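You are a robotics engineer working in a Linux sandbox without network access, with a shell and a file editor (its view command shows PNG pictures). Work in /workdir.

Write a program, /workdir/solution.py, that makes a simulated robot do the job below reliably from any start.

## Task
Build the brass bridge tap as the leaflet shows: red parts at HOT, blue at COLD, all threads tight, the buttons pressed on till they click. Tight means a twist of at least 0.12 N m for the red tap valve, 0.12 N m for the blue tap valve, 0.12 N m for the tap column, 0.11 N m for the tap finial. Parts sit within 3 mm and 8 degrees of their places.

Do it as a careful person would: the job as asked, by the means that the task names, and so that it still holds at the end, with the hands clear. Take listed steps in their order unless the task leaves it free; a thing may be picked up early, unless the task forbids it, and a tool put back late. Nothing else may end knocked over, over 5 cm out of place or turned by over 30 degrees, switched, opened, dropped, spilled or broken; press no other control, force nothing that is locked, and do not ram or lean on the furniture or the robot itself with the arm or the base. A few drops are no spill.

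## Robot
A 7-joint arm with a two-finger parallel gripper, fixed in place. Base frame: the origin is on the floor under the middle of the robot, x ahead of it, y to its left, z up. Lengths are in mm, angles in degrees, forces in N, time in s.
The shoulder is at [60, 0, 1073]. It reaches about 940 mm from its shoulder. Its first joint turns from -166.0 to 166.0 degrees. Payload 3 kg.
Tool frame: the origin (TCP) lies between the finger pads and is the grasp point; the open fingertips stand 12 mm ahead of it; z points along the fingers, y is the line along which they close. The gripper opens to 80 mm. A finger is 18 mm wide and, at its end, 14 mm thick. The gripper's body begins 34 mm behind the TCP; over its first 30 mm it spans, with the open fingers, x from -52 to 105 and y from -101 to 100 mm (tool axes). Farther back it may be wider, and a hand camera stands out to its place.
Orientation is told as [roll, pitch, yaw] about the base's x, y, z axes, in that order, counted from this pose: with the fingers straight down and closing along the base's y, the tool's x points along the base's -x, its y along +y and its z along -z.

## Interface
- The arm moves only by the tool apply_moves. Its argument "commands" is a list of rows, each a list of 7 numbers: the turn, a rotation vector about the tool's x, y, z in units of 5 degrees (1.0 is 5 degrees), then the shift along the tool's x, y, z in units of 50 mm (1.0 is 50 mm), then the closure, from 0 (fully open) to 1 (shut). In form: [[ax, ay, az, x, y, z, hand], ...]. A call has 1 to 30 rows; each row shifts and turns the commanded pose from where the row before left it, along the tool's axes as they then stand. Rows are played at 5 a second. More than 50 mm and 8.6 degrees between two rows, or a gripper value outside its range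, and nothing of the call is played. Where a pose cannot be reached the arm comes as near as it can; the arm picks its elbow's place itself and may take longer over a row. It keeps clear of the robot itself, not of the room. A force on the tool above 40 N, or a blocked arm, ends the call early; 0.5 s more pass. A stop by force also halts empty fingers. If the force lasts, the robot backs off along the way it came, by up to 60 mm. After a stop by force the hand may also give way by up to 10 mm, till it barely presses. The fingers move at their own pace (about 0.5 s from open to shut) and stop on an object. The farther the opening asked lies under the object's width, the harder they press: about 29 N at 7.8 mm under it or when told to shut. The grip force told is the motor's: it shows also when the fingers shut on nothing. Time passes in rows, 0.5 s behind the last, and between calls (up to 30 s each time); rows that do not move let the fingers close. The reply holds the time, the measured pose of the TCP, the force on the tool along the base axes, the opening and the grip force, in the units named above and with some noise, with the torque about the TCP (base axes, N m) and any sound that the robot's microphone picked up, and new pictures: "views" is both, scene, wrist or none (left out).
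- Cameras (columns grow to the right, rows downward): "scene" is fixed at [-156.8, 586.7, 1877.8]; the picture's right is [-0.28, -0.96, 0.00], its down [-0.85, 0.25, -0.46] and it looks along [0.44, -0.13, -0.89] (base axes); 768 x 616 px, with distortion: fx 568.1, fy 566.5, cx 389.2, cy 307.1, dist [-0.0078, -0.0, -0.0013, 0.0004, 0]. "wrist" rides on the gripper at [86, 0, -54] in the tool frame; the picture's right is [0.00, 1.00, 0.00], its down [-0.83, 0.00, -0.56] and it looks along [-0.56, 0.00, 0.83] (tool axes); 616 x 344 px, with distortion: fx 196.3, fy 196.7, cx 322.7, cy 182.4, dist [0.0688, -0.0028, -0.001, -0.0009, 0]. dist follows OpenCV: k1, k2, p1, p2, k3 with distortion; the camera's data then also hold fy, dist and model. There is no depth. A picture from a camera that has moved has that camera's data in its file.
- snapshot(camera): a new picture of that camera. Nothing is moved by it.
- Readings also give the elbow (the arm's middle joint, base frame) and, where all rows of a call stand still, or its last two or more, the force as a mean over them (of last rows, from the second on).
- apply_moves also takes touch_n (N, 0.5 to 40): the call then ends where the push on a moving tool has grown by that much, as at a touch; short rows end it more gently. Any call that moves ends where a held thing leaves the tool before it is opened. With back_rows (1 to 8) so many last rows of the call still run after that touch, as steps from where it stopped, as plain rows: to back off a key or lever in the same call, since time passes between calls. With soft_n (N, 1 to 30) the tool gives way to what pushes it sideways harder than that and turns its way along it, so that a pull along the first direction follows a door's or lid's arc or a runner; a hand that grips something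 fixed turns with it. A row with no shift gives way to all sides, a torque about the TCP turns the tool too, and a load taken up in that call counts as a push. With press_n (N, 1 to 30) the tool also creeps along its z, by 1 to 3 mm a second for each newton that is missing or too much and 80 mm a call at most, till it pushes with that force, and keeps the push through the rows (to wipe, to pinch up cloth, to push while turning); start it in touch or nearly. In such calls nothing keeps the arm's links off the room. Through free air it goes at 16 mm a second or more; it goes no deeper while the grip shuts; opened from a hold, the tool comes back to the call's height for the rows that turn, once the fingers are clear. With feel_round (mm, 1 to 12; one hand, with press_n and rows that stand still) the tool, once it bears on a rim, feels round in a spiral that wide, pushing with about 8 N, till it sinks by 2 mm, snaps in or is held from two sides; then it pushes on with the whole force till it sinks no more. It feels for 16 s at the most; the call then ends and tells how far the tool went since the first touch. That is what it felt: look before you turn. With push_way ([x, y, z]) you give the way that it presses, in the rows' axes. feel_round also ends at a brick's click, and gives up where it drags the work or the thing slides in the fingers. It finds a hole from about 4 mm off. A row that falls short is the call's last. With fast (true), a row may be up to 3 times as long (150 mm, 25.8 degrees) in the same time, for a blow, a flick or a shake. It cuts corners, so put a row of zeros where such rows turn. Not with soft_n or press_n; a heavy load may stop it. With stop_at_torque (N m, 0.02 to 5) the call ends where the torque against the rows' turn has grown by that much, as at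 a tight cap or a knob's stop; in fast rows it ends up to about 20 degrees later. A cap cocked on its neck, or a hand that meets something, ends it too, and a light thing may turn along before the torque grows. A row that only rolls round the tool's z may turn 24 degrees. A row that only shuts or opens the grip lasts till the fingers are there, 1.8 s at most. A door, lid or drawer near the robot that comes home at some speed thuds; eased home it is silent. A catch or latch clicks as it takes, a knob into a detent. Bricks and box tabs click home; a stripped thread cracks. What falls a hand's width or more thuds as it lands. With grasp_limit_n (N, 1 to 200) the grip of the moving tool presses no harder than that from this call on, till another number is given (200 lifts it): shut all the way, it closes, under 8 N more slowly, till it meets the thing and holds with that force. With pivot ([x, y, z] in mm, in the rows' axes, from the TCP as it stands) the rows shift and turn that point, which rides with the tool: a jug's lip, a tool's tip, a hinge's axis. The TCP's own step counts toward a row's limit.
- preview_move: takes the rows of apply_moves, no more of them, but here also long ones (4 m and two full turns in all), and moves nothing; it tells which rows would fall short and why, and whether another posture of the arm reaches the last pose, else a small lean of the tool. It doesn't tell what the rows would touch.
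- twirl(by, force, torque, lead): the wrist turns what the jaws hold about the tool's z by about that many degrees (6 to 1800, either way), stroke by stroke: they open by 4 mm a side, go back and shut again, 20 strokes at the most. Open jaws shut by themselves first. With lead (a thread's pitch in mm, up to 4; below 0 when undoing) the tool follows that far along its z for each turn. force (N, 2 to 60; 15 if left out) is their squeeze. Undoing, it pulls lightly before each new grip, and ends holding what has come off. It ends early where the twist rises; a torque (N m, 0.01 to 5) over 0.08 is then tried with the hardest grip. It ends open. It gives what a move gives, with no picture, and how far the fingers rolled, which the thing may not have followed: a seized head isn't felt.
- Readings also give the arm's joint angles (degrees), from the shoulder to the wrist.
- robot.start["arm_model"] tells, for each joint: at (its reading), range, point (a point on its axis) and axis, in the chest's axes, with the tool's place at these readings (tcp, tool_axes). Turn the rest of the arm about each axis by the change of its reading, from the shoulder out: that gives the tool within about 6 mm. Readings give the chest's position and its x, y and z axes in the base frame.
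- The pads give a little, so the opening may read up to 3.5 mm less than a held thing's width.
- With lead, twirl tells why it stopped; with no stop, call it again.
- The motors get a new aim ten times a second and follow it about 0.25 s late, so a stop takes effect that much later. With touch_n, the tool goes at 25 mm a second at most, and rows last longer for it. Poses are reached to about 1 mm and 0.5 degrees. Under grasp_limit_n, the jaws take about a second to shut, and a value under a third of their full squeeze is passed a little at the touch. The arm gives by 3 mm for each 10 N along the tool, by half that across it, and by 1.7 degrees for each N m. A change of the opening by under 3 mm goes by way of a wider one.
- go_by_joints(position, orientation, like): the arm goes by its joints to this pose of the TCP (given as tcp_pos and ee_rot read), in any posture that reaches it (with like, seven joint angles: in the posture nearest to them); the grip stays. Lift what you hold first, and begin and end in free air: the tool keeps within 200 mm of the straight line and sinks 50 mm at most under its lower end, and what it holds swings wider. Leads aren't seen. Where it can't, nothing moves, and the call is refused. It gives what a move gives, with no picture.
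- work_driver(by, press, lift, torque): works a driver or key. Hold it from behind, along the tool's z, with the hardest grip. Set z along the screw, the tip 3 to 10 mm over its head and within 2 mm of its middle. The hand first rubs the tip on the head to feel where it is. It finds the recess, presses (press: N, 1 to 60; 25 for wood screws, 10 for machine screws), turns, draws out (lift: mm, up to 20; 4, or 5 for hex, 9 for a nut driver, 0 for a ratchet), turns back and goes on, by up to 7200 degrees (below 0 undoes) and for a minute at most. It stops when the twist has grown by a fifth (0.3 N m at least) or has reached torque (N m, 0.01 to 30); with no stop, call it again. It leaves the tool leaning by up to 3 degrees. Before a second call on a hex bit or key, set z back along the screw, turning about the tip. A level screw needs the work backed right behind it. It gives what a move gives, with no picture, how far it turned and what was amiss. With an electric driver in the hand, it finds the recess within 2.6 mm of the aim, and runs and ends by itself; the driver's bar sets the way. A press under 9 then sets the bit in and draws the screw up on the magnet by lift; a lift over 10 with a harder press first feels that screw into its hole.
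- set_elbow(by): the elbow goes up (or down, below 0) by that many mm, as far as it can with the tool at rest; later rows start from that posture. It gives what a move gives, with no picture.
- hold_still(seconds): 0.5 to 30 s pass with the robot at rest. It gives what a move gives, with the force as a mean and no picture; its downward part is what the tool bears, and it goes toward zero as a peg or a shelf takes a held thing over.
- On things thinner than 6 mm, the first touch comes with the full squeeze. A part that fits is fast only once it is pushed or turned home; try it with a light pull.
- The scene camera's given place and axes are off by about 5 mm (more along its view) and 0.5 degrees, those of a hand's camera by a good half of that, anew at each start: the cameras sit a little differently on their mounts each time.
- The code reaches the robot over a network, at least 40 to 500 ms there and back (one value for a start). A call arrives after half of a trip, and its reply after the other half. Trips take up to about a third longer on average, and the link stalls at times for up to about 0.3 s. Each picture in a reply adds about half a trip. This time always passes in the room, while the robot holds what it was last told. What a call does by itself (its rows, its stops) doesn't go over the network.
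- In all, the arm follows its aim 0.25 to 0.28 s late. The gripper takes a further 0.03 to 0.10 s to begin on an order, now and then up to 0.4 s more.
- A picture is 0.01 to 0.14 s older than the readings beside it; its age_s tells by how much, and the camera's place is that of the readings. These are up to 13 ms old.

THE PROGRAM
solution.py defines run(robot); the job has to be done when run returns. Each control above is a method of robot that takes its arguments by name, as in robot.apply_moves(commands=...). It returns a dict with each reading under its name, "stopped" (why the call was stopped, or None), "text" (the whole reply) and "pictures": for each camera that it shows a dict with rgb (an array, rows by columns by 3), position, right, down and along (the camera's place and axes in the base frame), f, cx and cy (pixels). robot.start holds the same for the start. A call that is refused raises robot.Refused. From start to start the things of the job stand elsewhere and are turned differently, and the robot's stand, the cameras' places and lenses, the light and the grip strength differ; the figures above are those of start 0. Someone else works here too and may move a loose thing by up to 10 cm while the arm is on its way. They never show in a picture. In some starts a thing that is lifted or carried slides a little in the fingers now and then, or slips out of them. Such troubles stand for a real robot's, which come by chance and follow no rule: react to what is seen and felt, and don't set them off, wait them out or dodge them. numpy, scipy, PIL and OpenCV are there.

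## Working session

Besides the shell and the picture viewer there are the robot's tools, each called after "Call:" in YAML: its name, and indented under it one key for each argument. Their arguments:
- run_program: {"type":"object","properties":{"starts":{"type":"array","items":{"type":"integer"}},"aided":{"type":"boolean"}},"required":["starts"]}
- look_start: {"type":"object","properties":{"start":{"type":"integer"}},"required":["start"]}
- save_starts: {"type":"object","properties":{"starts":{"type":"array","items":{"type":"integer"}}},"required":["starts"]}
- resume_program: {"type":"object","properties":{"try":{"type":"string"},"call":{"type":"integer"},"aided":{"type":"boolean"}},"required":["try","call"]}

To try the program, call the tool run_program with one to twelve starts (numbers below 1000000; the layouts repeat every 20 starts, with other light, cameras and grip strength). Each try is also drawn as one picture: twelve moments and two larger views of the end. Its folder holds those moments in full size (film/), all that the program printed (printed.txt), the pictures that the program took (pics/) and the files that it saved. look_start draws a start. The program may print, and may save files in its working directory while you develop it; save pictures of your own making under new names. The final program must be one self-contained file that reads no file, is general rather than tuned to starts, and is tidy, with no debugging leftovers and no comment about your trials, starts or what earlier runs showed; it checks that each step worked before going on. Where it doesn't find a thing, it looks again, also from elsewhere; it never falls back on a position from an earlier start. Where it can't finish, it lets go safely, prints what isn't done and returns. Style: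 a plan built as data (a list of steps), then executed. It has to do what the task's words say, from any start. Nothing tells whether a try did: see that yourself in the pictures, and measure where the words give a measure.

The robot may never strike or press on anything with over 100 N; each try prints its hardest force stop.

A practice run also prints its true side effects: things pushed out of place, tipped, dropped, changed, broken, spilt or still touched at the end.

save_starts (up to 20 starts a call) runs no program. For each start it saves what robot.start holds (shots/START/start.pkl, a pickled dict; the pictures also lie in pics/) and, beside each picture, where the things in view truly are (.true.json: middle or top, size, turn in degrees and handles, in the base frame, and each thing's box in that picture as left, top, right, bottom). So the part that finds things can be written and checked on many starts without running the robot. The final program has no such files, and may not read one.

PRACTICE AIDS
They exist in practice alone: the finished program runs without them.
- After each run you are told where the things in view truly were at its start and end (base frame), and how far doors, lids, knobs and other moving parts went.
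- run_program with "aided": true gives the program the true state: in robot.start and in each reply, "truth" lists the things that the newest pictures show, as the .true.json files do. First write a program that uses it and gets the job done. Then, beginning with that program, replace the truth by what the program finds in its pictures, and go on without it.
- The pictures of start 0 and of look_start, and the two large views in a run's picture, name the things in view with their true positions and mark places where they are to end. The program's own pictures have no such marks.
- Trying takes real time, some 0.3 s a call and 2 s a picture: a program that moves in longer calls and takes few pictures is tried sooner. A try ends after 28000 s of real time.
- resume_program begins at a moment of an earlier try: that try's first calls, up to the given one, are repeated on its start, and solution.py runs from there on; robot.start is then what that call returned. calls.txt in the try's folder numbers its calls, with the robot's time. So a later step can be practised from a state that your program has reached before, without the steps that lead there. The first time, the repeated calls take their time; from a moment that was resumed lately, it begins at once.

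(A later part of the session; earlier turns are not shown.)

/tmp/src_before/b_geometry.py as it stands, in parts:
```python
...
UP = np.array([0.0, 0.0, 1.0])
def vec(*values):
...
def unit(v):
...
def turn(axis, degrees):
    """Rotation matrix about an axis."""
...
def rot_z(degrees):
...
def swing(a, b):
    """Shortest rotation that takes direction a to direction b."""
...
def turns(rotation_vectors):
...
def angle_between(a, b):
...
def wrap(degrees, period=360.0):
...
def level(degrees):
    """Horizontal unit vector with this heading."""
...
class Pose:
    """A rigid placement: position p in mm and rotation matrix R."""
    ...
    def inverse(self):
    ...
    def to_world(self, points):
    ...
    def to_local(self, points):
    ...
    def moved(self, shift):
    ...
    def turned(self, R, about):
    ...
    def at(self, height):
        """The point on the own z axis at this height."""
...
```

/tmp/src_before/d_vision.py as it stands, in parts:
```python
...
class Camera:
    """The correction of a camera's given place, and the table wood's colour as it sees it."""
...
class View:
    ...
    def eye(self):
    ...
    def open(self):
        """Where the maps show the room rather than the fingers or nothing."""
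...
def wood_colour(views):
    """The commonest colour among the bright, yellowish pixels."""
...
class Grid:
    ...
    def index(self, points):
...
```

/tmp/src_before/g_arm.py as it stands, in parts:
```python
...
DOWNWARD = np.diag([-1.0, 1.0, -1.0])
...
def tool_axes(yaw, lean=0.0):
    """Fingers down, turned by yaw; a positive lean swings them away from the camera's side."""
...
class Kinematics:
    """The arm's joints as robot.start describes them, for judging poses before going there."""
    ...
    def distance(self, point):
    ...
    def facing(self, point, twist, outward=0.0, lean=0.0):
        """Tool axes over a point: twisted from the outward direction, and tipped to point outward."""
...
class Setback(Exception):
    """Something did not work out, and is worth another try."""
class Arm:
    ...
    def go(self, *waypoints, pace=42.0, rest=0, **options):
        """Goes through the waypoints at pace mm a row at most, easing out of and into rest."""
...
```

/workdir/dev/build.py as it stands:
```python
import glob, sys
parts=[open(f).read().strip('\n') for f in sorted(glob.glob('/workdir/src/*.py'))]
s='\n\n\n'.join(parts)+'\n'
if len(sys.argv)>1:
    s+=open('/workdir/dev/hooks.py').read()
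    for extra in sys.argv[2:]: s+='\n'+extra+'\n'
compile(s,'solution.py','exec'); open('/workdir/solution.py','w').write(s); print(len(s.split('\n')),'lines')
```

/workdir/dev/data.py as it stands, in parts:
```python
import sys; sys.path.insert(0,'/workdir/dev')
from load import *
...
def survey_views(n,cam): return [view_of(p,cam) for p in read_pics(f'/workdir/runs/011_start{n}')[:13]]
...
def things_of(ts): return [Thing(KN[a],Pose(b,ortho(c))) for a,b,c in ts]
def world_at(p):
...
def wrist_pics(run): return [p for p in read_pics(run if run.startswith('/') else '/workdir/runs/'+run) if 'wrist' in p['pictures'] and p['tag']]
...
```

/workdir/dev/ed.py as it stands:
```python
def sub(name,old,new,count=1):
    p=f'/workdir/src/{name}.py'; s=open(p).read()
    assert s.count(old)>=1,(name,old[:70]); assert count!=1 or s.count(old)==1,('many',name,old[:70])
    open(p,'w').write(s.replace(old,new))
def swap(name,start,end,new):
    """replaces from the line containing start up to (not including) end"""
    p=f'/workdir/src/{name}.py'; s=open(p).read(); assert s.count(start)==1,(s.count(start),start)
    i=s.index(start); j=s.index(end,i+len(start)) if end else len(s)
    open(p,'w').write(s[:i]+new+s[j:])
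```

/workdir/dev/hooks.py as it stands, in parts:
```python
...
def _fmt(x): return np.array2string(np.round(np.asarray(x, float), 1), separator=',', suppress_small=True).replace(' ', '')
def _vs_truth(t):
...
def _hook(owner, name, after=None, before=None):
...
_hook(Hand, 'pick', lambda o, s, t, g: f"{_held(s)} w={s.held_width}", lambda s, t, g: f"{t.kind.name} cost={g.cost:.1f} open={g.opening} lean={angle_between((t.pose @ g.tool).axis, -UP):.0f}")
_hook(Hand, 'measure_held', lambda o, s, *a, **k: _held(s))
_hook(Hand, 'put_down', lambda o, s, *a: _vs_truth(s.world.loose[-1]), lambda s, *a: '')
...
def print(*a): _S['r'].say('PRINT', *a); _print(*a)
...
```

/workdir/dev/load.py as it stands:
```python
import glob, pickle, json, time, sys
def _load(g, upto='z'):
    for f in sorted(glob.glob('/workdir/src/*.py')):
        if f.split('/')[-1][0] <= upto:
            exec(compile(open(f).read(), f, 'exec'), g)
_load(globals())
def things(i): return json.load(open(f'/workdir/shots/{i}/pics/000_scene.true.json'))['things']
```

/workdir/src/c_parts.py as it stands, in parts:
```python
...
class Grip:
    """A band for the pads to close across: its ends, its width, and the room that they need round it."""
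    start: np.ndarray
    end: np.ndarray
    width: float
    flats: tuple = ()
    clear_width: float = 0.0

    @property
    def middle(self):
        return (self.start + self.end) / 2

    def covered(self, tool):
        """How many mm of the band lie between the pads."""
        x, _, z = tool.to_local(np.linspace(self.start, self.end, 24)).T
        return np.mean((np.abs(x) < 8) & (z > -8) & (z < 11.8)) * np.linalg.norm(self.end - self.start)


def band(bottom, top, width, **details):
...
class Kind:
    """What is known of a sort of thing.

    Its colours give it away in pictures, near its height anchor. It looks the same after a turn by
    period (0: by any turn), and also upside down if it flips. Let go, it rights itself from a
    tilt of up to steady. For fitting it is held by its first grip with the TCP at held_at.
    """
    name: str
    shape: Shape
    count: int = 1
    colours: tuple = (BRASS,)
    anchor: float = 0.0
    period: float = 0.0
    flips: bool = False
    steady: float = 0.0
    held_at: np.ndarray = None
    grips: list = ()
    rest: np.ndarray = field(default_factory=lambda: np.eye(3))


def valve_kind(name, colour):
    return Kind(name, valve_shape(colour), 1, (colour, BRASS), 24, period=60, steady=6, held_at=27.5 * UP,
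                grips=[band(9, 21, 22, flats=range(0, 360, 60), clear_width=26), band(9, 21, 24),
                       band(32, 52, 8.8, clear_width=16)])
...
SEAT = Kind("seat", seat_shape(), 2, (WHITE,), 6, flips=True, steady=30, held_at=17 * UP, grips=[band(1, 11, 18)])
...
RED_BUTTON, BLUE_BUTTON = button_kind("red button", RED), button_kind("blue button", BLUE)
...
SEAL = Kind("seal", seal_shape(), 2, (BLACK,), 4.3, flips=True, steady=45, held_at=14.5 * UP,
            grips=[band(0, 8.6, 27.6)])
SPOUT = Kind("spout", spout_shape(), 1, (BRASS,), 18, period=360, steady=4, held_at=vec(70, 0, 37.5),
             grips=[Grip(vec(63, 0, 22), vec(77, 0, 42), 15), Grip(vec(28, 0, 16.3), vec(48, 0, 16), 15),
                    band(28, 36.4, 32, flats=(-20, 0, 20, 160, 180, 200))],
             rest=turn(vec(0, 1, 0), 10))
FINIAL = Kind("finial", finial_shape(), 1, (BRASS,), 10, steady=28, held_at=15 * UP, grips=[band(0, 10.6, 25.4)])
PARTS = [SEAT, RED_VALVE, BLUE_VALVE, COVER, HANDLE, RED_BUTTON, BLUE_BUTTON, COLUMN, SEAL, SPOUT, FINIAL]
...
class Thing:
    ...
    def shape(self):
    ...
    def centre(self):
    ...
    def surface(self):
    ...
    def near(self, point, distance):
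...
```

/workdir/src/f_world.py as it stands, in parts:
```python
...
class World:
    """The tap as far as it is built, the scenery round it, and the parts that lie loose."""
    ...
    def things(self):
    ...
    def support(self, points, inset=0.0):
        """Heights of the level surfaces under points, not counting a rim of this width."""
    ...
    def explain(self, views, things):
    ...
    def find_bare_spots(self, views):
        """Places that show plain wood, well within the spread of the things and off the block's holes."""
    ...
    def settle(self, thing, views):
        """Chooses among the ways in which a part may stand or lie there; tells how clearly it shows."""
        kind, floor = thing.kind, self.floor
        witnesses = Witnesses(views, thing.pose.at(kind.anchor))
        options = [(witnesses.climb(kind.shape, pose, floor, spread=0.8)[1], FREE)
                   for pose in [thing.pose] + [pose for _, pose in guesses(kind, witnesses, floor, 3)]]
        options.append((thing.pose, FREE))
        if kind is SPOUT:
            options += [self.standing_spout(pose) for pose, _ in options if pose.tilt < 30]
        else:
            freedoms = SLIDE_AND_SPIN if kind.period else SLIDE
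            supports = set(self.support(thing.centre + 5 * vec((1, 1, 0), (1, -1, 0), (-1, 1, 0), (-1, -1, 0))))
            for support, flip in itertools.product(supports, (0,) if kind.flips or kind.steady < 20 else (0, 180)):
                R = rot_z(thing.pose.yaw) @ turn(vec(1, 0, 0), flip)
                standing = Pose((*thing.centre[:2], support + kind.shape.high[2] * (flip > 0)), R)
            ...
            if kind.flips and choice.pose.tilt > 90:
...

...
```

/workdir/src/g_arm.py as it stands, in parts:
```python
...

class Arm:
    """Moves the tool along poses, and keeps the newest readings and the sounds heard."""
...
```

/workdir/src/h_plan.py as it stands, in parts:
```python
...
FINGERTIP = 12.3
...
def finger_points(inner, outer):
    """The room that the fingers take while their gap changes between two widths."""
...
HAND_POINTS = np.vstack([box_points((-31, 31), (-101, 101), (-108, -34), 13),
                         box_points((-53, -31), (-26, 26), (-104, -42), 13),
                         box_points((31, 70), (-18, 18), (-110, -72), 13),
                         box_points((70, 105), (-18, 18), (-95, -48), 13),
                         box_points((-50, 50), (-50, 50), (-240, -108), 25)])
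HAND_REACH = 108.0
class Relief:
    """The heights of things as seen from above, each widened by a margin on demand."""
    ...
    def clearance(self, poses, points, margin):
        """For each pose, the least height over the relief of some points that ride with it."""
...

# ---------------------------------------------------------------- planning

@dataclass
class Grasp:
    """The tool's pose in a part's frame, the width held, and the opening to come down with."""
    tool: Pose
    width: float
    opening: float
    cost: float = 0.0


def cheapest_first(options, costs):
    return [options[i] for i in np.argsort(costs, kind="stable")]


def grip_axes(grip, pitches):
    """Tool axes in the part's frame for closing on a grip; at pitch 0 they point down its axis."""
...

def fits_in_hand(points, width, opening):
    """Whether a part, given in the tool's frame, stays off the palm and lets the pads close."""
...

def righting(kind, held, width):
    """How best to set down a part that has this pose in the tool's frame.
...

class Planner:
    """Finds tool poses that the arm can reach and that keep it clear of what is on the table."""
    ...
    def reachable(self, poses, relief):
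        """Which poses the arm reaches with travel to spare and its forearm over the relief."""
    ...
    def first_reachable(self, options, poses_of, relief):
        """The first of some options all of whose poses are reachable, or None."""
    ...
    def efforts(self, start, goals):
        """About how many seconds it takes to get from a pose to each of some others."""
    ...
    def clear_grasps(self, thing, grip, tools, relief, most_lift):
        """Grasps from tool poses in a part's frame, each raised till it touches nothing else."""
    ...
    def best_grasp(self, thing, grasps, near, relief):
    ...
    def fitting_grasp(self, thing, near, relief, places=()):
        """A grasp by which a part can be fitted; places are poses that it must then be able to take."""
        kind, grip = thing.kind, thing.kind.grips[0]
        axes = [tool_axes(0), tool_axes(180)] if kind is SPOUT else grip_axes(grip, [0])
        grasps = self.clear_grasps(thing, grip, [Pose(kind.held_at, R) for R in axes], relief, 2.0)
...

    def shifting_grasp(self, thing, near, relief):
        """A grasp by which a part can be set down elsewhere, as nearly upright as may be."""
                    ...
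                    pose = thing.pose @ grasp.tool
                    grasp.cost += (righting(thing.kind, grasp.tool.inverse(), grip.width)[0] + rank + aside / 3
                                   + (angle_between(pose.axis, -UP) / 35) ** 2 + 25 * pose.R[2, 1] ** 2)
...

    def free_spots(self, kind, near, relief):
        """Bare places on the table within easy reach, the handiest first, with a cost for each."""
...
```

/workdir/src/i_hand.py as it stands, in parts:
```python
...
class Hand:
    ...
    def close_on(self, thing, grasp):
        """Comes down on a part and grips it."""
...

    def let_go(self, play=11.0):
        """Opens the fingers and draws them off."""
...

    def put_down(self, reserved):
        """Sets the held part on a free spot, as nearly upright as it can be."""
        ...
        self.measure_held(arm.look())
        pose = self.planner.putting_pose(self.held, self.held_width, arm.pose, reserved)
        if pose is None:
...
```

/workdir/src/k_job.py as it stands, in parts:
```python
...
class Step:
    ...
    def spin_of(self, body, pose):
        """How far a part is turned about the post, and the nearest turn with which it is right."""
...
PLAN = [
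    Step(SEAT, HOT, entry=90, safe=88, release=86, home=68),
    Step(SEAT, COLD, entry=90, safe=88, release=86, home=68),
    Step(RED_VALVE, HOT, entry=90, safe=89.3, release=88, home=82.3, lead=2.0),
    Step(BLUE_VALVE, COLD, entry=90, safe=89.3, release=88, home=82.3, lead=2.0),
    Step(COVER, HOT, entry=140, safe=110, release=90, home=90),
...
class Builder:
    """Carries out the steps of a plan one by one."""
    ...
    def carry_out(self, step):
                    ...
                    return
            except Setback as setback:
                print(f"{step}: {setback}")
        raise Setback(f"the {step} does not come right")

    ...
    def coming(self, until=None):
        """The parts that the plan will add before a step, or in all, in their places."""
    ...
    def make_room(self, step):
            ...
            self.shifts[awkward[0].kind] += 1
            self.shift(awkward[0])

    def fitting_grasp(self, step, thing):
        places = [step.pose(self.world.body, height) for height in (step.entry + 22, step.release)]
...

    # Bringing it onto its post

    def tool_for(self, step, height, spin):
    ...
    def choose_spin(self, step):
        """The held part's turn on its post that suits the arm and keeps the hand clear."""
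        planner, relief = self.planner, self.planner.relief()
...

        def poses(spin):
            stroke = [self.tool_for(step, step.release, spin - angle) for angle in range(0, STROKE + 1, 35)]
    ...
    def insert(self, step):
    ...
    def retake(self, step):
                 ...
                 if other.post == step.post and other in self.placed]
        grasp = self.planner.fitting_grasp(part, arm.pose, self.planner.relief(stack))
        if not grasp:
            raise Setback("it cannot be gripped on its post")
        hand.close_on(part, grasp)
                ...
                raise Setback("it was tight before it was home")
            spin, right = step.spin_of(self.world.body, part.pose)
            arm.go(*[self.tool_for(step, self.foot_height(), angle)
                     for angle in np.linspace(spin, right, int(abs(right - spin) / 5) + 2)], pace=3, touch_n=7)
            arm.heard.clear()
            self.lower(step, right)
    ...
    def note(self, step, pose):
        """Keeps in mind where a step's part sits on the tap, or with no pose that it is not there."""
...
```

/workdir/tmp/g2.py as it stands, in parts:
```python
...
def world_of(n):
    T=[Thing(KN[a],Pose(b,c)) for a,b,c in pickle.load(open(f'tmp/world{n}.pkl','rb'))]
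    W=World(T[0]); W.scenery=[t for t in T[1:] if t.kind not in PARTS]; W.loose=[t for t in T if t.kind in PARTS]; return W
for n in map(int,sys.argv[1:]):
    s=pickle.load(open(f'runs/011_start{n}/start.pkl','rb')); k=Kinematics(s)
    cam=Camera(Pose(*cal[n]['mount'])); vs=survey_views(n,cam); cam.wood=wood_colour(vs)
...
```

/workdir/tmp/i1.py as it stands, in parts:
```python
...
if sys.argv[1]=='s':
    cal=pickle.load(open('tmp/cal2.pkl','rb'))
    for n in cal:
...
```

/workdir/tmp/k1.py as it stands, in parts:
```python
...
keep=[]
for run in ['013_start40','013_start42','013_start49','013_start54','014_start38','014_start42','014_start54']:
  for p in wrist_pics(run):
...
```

```bash
cd /workdir; cat > tmp/e3.py <<'EOF'
import sys; sys.path.insert(0,'dev')
from ed import *
sub('c_parts',''' Grip(vec(28, 0, 16.3), vec(48, 0, 16), 15),
                    band(28, 36.4, 32, flats=(-20, 0, 20, 160, 180, 200))],
             rest=turn(vec(0, 1, 0), 10))
''',''' Grip(vec(28, 0, 16.3), vec(48, 0, 16), 15)],
             rest=turn(vec(0, 1, 0), 10))
SPOUT_HUB = band(28, 36.4, 32, flats=(-20, 0, 20, 160, 180, 200))
''')
sub('c_parts','''    rest: np.ndarray = field(default_factory=lambda: np.eye(3))
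''','''    rest: np.ndarray = field(default_factory=lambda: np.eye(3))

    @property
    def topples(self):
        return self.steady < 20
''')
sub('f_world','kind.flips or kind.steady < 20','kind.flips or kind.topples')
swap('h_plan','class Grasp:','def cheapest_first','''class Grasp:
    """The tool's pose in a part's frame, the width held, and the opening to come down with.

    A grasp that cannot lift its part has a slide: how far to draw it along the table.
    """
    tool: Pose
    width: float
    opening: float
    cost: float = 0.0
    slide: np.ndarray = None


''')
swap('h_plan','def righting(','class Planner','''def ways_down(kind, held, width):
    """The ways to set down a part that has this pose in the tool's frame, the best first.

    Each has a cost, the tool's direction that then points down, and the TCP's height over the table.
    """
    top = held.R @ kind.rest[2]
    if kind.flips and top[2] > 0:
        top = -top
    angles = np.radians(np.arange(-80, 81, 4))
    downs = np.vstack([-top, np.stack([np.sin(angles), 0 * angles, np.cos(angles)], axis=1)])
    corners = vec((31, 101, -34), (-53, 26, -42), (105, 18, -48), (-31, 101, -34), (-50, 50, -108))
    tips = vec((9.5, width / 2 + 21, FINGERTIP), (-9.5, width / 2 + 21, FINGERTIP))
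    sideways = np.column_stack([downs[:, 0], np.abs(downs[:, 1]), downs[:, 2]])
    hand = np.maximum((sideways @ corners.T).max(1) + 6, (sideways @ tips.T).max(1) + 1.5)
    part = (downs @ held.to_world(kind.shape.hull).T).max(1)
    drop, tilt = np.maximum(hand - part, 0), angle_between(-downs, top)
    upright = tilt < kind.steady
    costs = (np.where(upright, 12 * (tilt / kind.steady) ** 2, NOT_UPRIGHT + np.abs(tilt - 90 * kind.topples) / 3)
             + np.where(drop < np.where(upright, kind.steady / 6, 6), 1.5 * drop, 500)
             + (angle_between(downs, UP) / 35) ** 2)
    return cheapest_first(list(zip(costs, downs, np.maximum(hand, part))), costs)


''')
sub('h_plan','''# ---------------------------------------------------------------- planning

''','''# ---------------------------------------------------------------- planning

NOT_UPRIGHT = 30.0


''')
swap('h_plan','    def fitting_grasp(','    def shifting_grasp(','''    def fitting_grasp(self, thing, near, relief, either_way=True, places=()):
        """A grasp by which a part can be fitted; places are poses that it must then be able to take.

        The camera sees the spout's hub only with the hand one way round.
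        """
        kind, grip = thing.kind, thing.kind.grips[0]
        axes = [tool_axes(0), tool_axes(180)][:1 + either_way] if kind is SPOUT else grip_axes(grip, [0])
        grasps = self.clear_grasps(thing, grip, [Pose(kind.held_at, R) for R in axes], relief, 2.0)
        if places:
            grasps = [grasp for grasp in grasps
                      if self.reachable([place @ grasp.tool for place in places], relief).all()]
        return self.best_grasp(thing, grasps, near, relief)

''')
sub('h_plan','(righting(thing.kind, grasp.tool.inverse(), grip.width)[0] + rank','(ways_down(thing.kind, grasp.tool.inverse(), grip.width)[0][0] + rank')
swap('h_plan','    def free_spots(',None,'''    def sliding_grasp(self, spout, near, relief):
        """A grasp on the spout's hub, with the shortest clear way to where the spout can be lifted."""
        tools = [Pose(SPOUT_HUB.middle - R[:, 2], R) for R in grip_axes(SPOUT_HUB, (-10, 0, 10))]
        grasp = self.best_grasp(spout, self.clear_grasps(spout, SPOUT_HUB, tools, relief, 16), near, relief)
        if not grasp:
            return None
        tool, slides = spout.pose @ grasp.tool, []
        hand = np.vstack([HAND_POINTS, finger_points(grasp.width, grasp.opening)])
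        for way in range(0, 360, 4):
            line = np.arange(24, 260, 12)[:, None] * level(way)
            clear = ((relief.clearance([spout.pose.moved(slide) for slide in line], SPOUT.shape.points[::11], 4.5) > -3)
                     & (relief.clearance([tool.moved(slide) for slide in line], hand, 4.5) > 1))
            slides += list(line[np.cumprod(clear) > 0])
        known_table = cKDTree(self.world.bare_spots)
        for slide in sorted(slides, key=np.linalg.norm):
            ends = [Thing(SPOUT, spout.pose.moved(slide - unit(slide) * short)) for short in (12, 0)]
            if (known_table.query(ends[1].centre)[0] < 70 and all(self.fitting_grasp(end, near, relief) for end in ends)
                    and self.reachable([tool.moved(slide)], relief)[0]):
                return Grasp(grasp.tool, grasp.width, grasp.opening, slide=slide)
        return None

    def moving_grasp(self, thing, near, relief):
        """The best grasp of any sort by which to get a part away from where it is."""
        return (self.fitting_grasp(thing, near, relief) or self.shifting_grasp(thing, near, relief)
                or (self.sliding_grasp(thing, near, relief) if thing.kind is SPOUT else None))

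    def free_spots(self, kind, near, relief, shunned):
        """Bare places on the table within easy reach, the handiest first, with a cost for each."""
        spots, floor = self.world.bare_spots, self.world.floor
        distances = self.kinematics.distance(spots)
        room = relief.room(spots) * (np.abs(relief.under(spots, 3) - spots[:, 2]) < 1.5)
        costs = (np.linalg.norm(spots - near.p, axis=1) / 100 + np.maximum(np.abs(distances - 550) - 110, 0) / 8
                 + np.maximum(kind.shape.radius + 35 - room, 0) / 3
                 + np.maximum(HAND_REACH + 25 - relief.room(spots, floor + 50), 0) / 8)
        for other in self.world.loose if kind.topples else []:
            costs += np.maximum(HAND_REACH + 25 - np.linalg.norm(spots - other.centre, axis=1), 0) / 15
        for other in shunned:
            costs += np.maximum(HAND_REACH + 60 - np.linalg.norm(spots - other.centre, axis=1), 0) / 4
        order = [i for i in np.argsort(costs) if room[i] > min(kind.shape.radius, 30) + 12][:60]
        return spots[order], costs[order]

    def next_tool(self, thing, upright, near):
        """The tool's pose on a part that has been set down, if it can only be taken up one way again."""
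        if thing.kind is SPOUT and upright:
            return Pose(SPOUT.held_at, tool_axes(0))
        if thing.kind.topples and not upright:
            bare_table = Relief([], thing.surface[:, 2].min(), thing.centre)
            grasp = self.shifting_grasp(thing, near, bare_table)
            return grasp and grasp.tool
        return None

    def putting_pose(self, held, width, near, reserved, shunned=()):
        """Where the tool sets the held part down on a free spot, away from things yet to come."""
        relief = self.relief(extra=reserved)
        spots, spot_costs = self.free_spots(held.kind, near, relief, shunned)
        for cost, down, height in ways_down(held.kind, held.pose, width)[:12:2]:
            axes = turns(np.outer(range(0, 360, 20), UP)) @ swing(DOWNWARD @ down, -UP) @ DOWNWARD
            poses = [Pose(spot - (R @ held.centre) * (1, 1, 0) + height * UP, R) for spot in spots for R in axes]
            costs = np.repeat(spot_costs, len(axes)) + self.efforts(near, poses)
            under = relief.under(np.array([pose.to_world(held.surface[::9]) for pose in poses]), 7)
            fine = ((np.abs(under - np.repeat(spots[:, 2:], len(axes), axis=0)).max(1) < 1.5)
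                    & (relief.clearance(poses, HAND_POINTS, 7) > 4)
                    & (relief.clearance(poses, finger_points(width, width + 12), 4.5) > 1))
            again = self.next_tool(Thing(held.kind, poses[costs.argmin()] @ held.pose), cost < NOT_UPRIGHT, near)
            if again:
                tools = [pose @ held.pose @ again for pose in poses]
                costs += 40 * ((relief.clearance(tools, HAND_POINTS, 10) < 3.5) | ~self.reachable(tools, relief))
            poses = cheapest_first(list(itertools.compress(poses, fine)), costs[fine])
            pose = self.first_reachable(poses, lambda pose: [pose, pose.moved(50 * UP)], relief)
            if pose:
                return pose
        return None
''')
sub('i_hand','def put_down(self, reserved):','def put_down(self, reserved, shunned=()):')
sub('i_hand','arm.pose, reserved)','arm.pose, reserved, shunned)')
sub('i_hand','''    def let_go(self''','''    def slide(self, thing, grasp):
        """Draws a part along the table."""
        arm = self.arm
        self.close_on(thing, grasp)
        arm.go(arm.pose.moved(grasp.slide), pace=5, touch_n=8)
        thing.pose = arm.pose @ self.held.pose
        self.let_go()

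    def let_go(self''')
swap('k_job','''    @property
    def spins(self):''','''    @property
    def falls''','')
swap('k_job','    def fitting_grasp(self, step, thing):','    # Bringing it onto','''    def fitting_grasp(self, thing):
        return self.planner.fitting_grasp(thing, self.arm.pose, self.planner.relief([thing]), either_way=False)

    def candidates(self, kind):
        """The loose parts of a kind, after a search if none is known."""
        for _ in range(3):
            if any(thing.kind is kind for thing in self.world.loose):
                return [thing for thing in self.world.loose if thing.kind is kind]
            self.hand.search(kind)
        raise Impasse(f"no {kind.name} is to be seen")

    def fetch(self, step):
        """Takes a part in the grasp for fitting it, first setting it down better if need be."""
        for _ in range(6):
            options = [(thing, self.fitting_grasp(thing)) for thing in self.candidates(step.kind)]
            costs = [(grasp.cost if grasp else 20) - 20 * thing.clarity for thing, grasp in options]
            thing, grasp = cheapest_first(options, costs)[0]
            thing = self.hand.inspect(thing, grasp and thing.pose @ grasp.tool)
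            if thing:
                grasp = self.fitting_grasp(thing)
                if grasp:
                    return self.hand.pick(thing, grasp)
                self.shift(thing)
        raise Setback(f"the {step.kind.name} cannot be got hold of")

    def shift(self, thing, blocked=()):
        """Sets an inspected part down on a free spot, or else a neighbour that keeps the hand from it."""
        hand, planner = self.hand, self.planner

        def grasp_without(neighbours):
            return planner.moving_grasp(thing, self.arm.pose, planner.relief([thing, *neighbours]))
        grasp = grasp_without([])
        if grasp and grasp.slide is not None:
            return hand.slide(thing, grasp)
        if grasp:
            hand.pick(thing, grasp)
            return hand.put_down(self.coming(), blocked)
        blockers = [other for other in self.world.loose if other is not thing and other not in blocked
                    and other.near(thing.centre, HAND_REACH + 2 * thing.shape.radius)]
        if len(blocked) > 1 or not grasp_without(blockers):
            raise Setback(f"there is no way to grasp the {thing.kind.name}")
        for other in sorted(blockers, key=lambda other: -np.linalg.norm(other.centre - thing.centre)):
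            if grasp_without([rest for rest in blockers if rest is not other]):
                blockers.remove(other)
        blocker = hand.inspect(blockers[0])
        if blocker:
            self.shift(blocker, [*blocked, thing])

''')
sub('k_job','''            self.shift(awkward[0])''','''            thing = self.hand.inspect(awkward[0])
            if thing:
                self.shift(thing)''')
swap('k_job','''        """The held part's turn on its post that suits''','''        def poses(spin)''','''        """The held part's turn on its post that suits the arm, keeps the hand clear and is right if it can be."""
        planner, relief = self.planner, self.planner.relief()
        spins = np.arange(0, 360, 15)
        spins = spins[relief.clearance([self.tool_for(step, step.release, spin) for spin in spins], HAND_POINTS, 5) > 0]
        costs = planner.efforts(self.arm.pose, [self.tool_for(step, step.entry, spin) for spin in spins])
        if step.yaw is not None:
            costs += np.abs(wrap(spins, step.kind.period))

''')
swap('k_job','''        grasp = self.planner.fitting_grasp(part, arm.pose''','''        if not grasp:
            raise Setback("it cannot be gripped''','''        spin, right = step.spin_of(self.world.body, part.pose)
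        grasp = self.planner.fitting_grasp(part, arm.pose, self.planner.relief(stack),
                                           places=[step.pose(self.world.body, step.release, right)])
''')
sub('k_job','''            spin, right = step.spin_of(self.world.body, part.pose)
            arm.go(''','''            arm.go(''')
sub('k_job','''        raise Setback(f"the {step} does not come right")''','''        raise Impasse(f"the {step} does not come right")''')
sub('k_job','''    except Setback as setback:
        print(f"Giving up: {setback}")''','''    except (Setback, Impasse) as trouble:
        print(f"Giving up: {trouble}")''')
sub('g_arm','''class Arm:''','''class Impasse(Exception):
    """The job cannot be taken any further."""


class Arm:''')
EOF
python tmp/e3.py; cat > tmp/k5.py <<'EOF'
import sys; sys.path.insert(0,'/workdir/dev')
from data import *
cal=pickle.load(open('tmp/cal2.pkl','rb'))
def world_of(n):
    if n==49:
        p=[p for p in wrist_pics('013_start49') if p['tag']['step']==0][0]; W=world_at(p); W.bare_spots=pickle.load(open('runs/013_start49/bare.pkl','rb'))
        return W,Kinematics(pickle.load(open('runs/013_start49/start.pkl','rb')))
    T=things_of(pickle.load(open(f'tmp/world{n}.pkl','rb')))
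    W=World(T[0]); W.scenery=[t for t in T[1:] if t.kind not in PARTS]; W.loose=[t for t in T if t.kind in PARTS]
    s=pickle.load(open(f'runs/011_start{n}/start.pkl','rb')); k=Kinematics(s)
    cam=Camera(Pose(*cal[n]['mount'])); vs=survey_views(n,cam); cam.wood=wood_colour(vs)
    for t in W.loose:
        if t.kind in(RED_BUTTON,BLUE_BUTTON,SEAL,SEAT) and 0<t.pose.tilt<43 and not(n in(27,28) and t.kind is SEAL): t.pose=Pose((*t.centre[:2],W.support(t.centre)))
    W.explain(vs,W.things); W.find_bare_spots(vs); return W,k
class FakeArm:
    heard=set()
class FakeHand:
    def __init__(s,W,k): s.world=W; s.planner=Planner(k,W); s.arm=FakeArm(); s.arm.pose=Pose(W.body.pose.at(250),k.facing(W.body.pose.p,45)); s.held=None; s.k=k
    def inspect(s,t,near=None): return t
    def search(s,k): pass
    def pick(s,t,g):
        s.world.loose.remove(t); s.held=Thing(t.kind,g.tool.inverse()); s.w=g.width; s.arm.pose=t.pose@g.tool; s.last=f'{t.kind.name} r={s.k.distance(t.centre):.0f} tilt {t.pose.tilt:.0f} cost {g.cost:.0f} lean {angle_between(s.arm.pose.axis,-UP):.0f} at {g.tool.p.round()}'
    def slide(s,t,g): print('     slide',t.kind.name,g.slide.round()); t.pose=t.pose.moved(g.slide)
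    def put_down(s,res,sh=()):
        t0=time.time(); p=s.planner.putting_pose(s.held,s.w,s.arm.pose,res,sh)
        if not p: print('     NO PUT',s.last); s.held=None; raise Impasse('x')
        t=Thing(s.held.kind,p@s.held.pose); tilt=angle_between(t.pose.R@t.kind.rest[2],UP); tilt=min(tilt,180-tilt) if t.kind.flips else tilt
        print('     shift',s.last,f'-> lean {angle_between(p.axis,-UP):.0f} tilt {tilt:.0f} r={s.k.distance(t.centre):.0f} moved {np.linalg.norm(p.p-s.arm.pose.p):.0f} cpu {time.time()-t0:.1f}')
        if tilt<t.kind.steady and t.kind is not SPOUT: t.pose=Pose((*t.centre[:2],s.world.support(t.centre)),rot_z(t.pose.yaw))
        s.world.loose.append(t); s.held=None; s.arm.pose=p
def dry(W,k,steps=PLAN):
    H=FakeHand(W,k); B=Builder(H,PLAN)
    for s in PLAN[:PLAN.index(steps[0])]: B.placed[s]=None
    for step in steps:
        for a in range(3):
            try:
                t0=time.time(); B.make_room(step); B.fetch(step); spin=B.choose_spin(step); H.held=None; B.note(step,step.pose(W.body,step.home))
                if time.time()-t0>8 or (step.yaw is not None and wrap(spin,step.kind.period)): print('   ',step,'spin',spin,'cpu',round(time.time()-t0))
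                break
            except Setback as e: print('   ',step,'SETBACK',e)
            except Impasse as e: print('   ',step,'IMPASSE',e); break
if __name__=='__main__':
  for n in map(int,sys.argv[1:]):
    print(n); dry(*world_of(n))
EOF
time python tmp/k5.py 49 27 28 25
```

```text
49
     slide spout [ 111. -142.    0.]
     shift spout r=690 tilt 10 cost 0 lean 10 at [70.  0. 38.] -> lean 10 tilt 0 r=567 moved 209 cpu 1.3
    seat at HOT spin 15 cpu 9
27
     shift spout r=660 tilt 11 cost 1 lean 13 at [68.  0. 41.] -> lean 11 tilt 0 r=524 moved 186 cpu 1.1
     shift cover r=652 tilt 96 cost 7 lean 30 at [-1. -9. 10.] -> lean 48 tilt 20 r=686 moved 44 cpu 0.5
28
     shift column r=607 tilt 0 cost 0 lean 0 at [ 0.  0. 99.] -> lean 0 tilt 0 r=498 moved 194 cpu 0.5
     shift seal r=573 tilt 0 cost 3 lean 0 at [ 0.  0. 14.] -> lean 0 tilt 0 r=687 moved 194 cpu 0.4
     shift red button r=739 tilt 0 cost 0 lean 0 at [ 0.  0. 15.] -> lean 0 tilt 0 r=573 moved 384 cpu 0.4
     shift seat r=813 tilt 0 cost 0 lean 4 at [-0. -0. 14.] -> lean 4 tilt 0 r=593 moved 234 cpu 0.3
    seat at HOT spin 90 cpu 9
     shift red valve r=800 tilt 0 cost 2 lean 4 at [-0. -0. 43.] -> lean 4 tilt 0 r=706 moved 490 cpu 0.3
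     shift red valve r=706 tilt 0 cost 2 lean 4 at [-0. -0. 43.] -> lean 4 tilt 0 r=706 moved 0 cpu 0.4
     shift red valve r=706 tilt 0 cost 2 lean 4 at [-0. -0. 43.] -> lean 4 tilt 0 r=706 moved 0 cpu 0.3
     shift red valve r=706 tilt 0 cost 2 lean 4 at [-0. -0. 43.] -> lean 4 tilt 0 r=706 moved 0 cpu 0.4
     shift red valve r=706 tilt 0 cost 2 lean 4 at [-0. -0. 43.] -> lean 4 tilt 0 r=706 moved 0 cpu 0.3
     shift red valve r=706 tilt 0 cost 2 lean 4 at [-0. -0. 43.] -> lean 4 tilt 0 r=706 moved 0 cpu 0.4
    red valve at HOT SETBACK the red valve cannot be got hold of
     shift red valve r=706 tilt 0 cost 2 lean 4 at [-0. -0. 43.] -> lean 4 tilt 0 r=706 moved 0 cpu 0.3
     shift red valve r=706 tilt 0 cost 2 lean 4 at [-0. -0. 43.] -> lean 4 tilt 0 r=706 moved 0 cpu 0.4
     shift red valve r=706 tilt 0 cost 2 lean 4 at [-0. -0. 43.] -> lean 4 tilt 0 r=706 moved 0 cpu 0.4
     shift red valve r=706 tilt 0 cost 2 lean 4 at [-0. -0. 43.] -> lean 4 tilt 0 r=706 moved 0 cpu 0.4
     shift red valve r=706 tilt 0 cost 2 lean 4 at [-0. -0. 43.] -> lean 4 tilt 0 r=706 moved 0 cpu 0.4
     shift red valve r=706 tilt 0 cost 2 lean 4 at [-0. -0. 43.] -> lean 4 tilt 0 r=706 moved 0 cpu 0.4
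    red valve at HOT SETBACK the red valve cannot be got hold of
     shift red valve r=706 tilt 0 cost 2 lean 4 at [-0. -0. 43.] -> lean 4 tilt 0 r=706 moved 0 cpu 0.3
     shift red valve r=706 tilt 0 cost 2 lean 4 at [-0. -0. 43.] -> lean 4 tilt 0 r=706 moved 0 cpu 0.5
     shift red valve r=706 tilt 0 cost 2 lean 4 at [-0. -0. 43.] -> lean 4 tilt 0 r=706 moved 0 cpu 0.4
     shift red valve r=706 tilt 0 cost 2 lean 4 at [-0. -0. 43.] -> lean 4 tilt 0 r=706 moved 0 cpu 0.4
     shift red valve r=706 tilt 0 cost 2 lean 4 at [-0. -0. 43.] -> lean 4 tilt 0 r=706 moved 0 cpu 0.4
     shift red valve r=706 tilt 0 cost 2 lean 4 at [-0. -0. 43.] -> lean 4 tilt 0 r=706 moved 0 cpu 0.4
    red valve at HOT SETBACK the red valve cannot be got hold of
     shift finial r=880 tilt 0 cost 3 lean 36 at [-1.  0. 17.] -> lean 36 tilt 0 r=687 moved 216 cpu 0.5
25
     shift red button r=486 tilt 97 cost 66 lean 20 at [-9.  8. 10.] -> lean 52 tilt 64 r=441 moved 94 cpu 0.3
     shift red button r=441 tilt 64 cost 8 lean 17 at [-5.  7. 11.] -> lean 36 tilt 16 r=441 moved 8 cpu 0.4
    seat at COLD SETBACK there is no way to grasp the seat
    seat at COLD SETBACK there is no way to grasp the seat
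    seat at COLD SETBACK there is no way to grasp the seat
     shift handle r=685 tilt 15 cost 4 lean 11 at [ 3.  0. 19.] -> lean 12 tilt 0 r=648 moved 125 cpu 0.5
    spout at the middle post spin 345 cpu 0
real	2m5.623s
user	2m0.399s
sys	0m1.742s
```

```bash
cd /workdir; cat > tmp/e4.py <<'EOF'
import sys; sys.path.insert(0,'dev')
from ed import *
sub('h_plan','''def fits_in_hand(''','''def fitting_tools(kind, either_way=False):
    """Tool poses in a part's frame by which it can be fitted; one way round, the camera sees the spout's hub."""
    axes = [tool_axes(0), tool_axes(180)][:1 + either_way] if kind is SPOUT else grip_axes(kind.grips[0], [0])
    return [Pose(kind.held_at, R) for R in axes]


def fits_in_hand(''')
swap('h_plan','''        """A grasp by which a part can be fitted; places''','''        if places:''','''        """A grasp by which a part can be fitted; places are poses that it must then be able to take."""
        grasps = self.clear_grasps(thing, thing.kind.grips[0], fitting_tools(thing.kind, either_way), relief, 2.0)
''')
swap('h_plan','    def next_tool(','    def putting_pose','''    def next_tool(self, held, tool, upright):
        """The pose in which the hand will take up again what it sets down, counted from the tool's."""
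        thing, kind = Thing(held.kind, tool @ held.pose), held.kind
        floor = thing.surface[:, 2].min()
        if upright:
            thing.pose = thing.pose.turned(swing(thing.pose.R @ kind.rest[2], UP), thing.centre)
            thing.pose.p[2] += floor - thing.surface[:, 2].min()
            return tool.inverse() @ min((thing.pose @ grasp for grasp in fitting_tools(kind)), key=tool.angle_to)
        grasp = kind.topples and self.shifting_grasp(thing, tool, Relief([], floor, thing.centre))
        return tool.inverse() @ thing.pose @ grasp.tool if grasp else Pose()

''')
swap('h_plan','            again = self.next_tool(','            poses = cheapest_first(list(','''            again = self.next_tool(held, poses[costs.argmin()], cost < NOT_UPRIGHT)
            tools = [pose @ again for pose in poses]
            costs += 40 * ((relief.clearance(tools, HAND_POINTS, 10) < 3.5) | ~self.reachable(tools, relief))
''')
EOF
python tmp/e4.py; cat > tmp/k6.py <<'EOF'
import sys; sys.path.insert(0,'/workdir/tmp')
from k5 import *
W,k=world_of(25); P=Planner(k,W)
for t in W.loose:
    if t.kind is SEAT: print(t.centre,t.pose.tilt,k.distance(t.centre),W.body.pose.to_local(t.centre),[(o.kind.name,o.centre.round()) for o in W.things if o is not t and o.near(t.centre,60)])
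print([ (t['name'],t['centre'],t['tilt']) for t in things(5) if 'seat' in t['name']])
dry(*world_of(28))
EOF
time python tmp/k6.py
```

```text
[411.81062537 346.64950199 927.7       ] 0.0 493.75902376601954 [-235.64134672   17.73645535   24.        ] [('leaflet', array([ 653.,  375., 1036.])), ('parts block', array([340., 297., 913.])), ('red button', array([450., 290., 914.]))]
[569.11802809 583.32676764 912.42444909] 82.78874951607446 774.1046399980289 [-262.00094324  300.69743976    8.72444909] [('leaflet', array([ 653.,  375., 1036.]))]
[('valve seat', [239.0, 322.0, 910.0], 0), ('valve seat', [412.0, 346.0, 928.0], 0)]
     shift column r=607 tilt 0 cost 0 lean 0 at [ 0.  0. 99.] -> lean 0 tilt 0 r=498 moved 194 cpu 1.1
     shift seal r=573 tilt 0 cost 3 lean 0 at [ 0.  0. 14.] -> lean 0 tilt 0 r=687 moved 194 cpu 1.1
     shift red button r=739 tilt 0 cost 0 lean 0 at [ 0.  0. 15.] -> lean 0 tilt 0 r=573 moved 384 cpu 0.7
     shift seat r=813 tilt 0 cost 0 lean 4 at [-0. -0. 14.] -> lean 4 tilt 0 r=593 moved 234 cpu 0.8
    seat at HOT spin 90 cpu 10
     shift red valve r=800 tilt 0 cost 2 lean 4 at [-0. -0. 43.] -> lean 4 tilt 0 r=781 moved 662 cpu 1.0
     shift finial r=880 tilt 0 cost 3 lean 36 at [-1.  0. 17.] -> lean 36 tilt 0 r=687 moved 216 cpu 0.7
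real	0m36.609s
user	0m35.568s
sys	0m1.256s
```

```bash
cd /workdir; python - <<'EOF'
s=open('dev/hooks.py').read()
s=s.replace("_hook(Hand, 'measure_held'","_hook(Hand, 'slide', lambda o, s, t, g: _vs_truth(t), lambda s, t, g: _fmt(g.slide))\n_hook(Hand, 'measure_held'")
open('dev/hooks.py','w').write(s)
EOF
python dev/build.py dev; rm -rf runs/013_*/pics runs/014_*/pics; df -h /workdir | tail -1
```

```text
2443 lines
/dev/vda        252G  3.5G   78G   5% /
```

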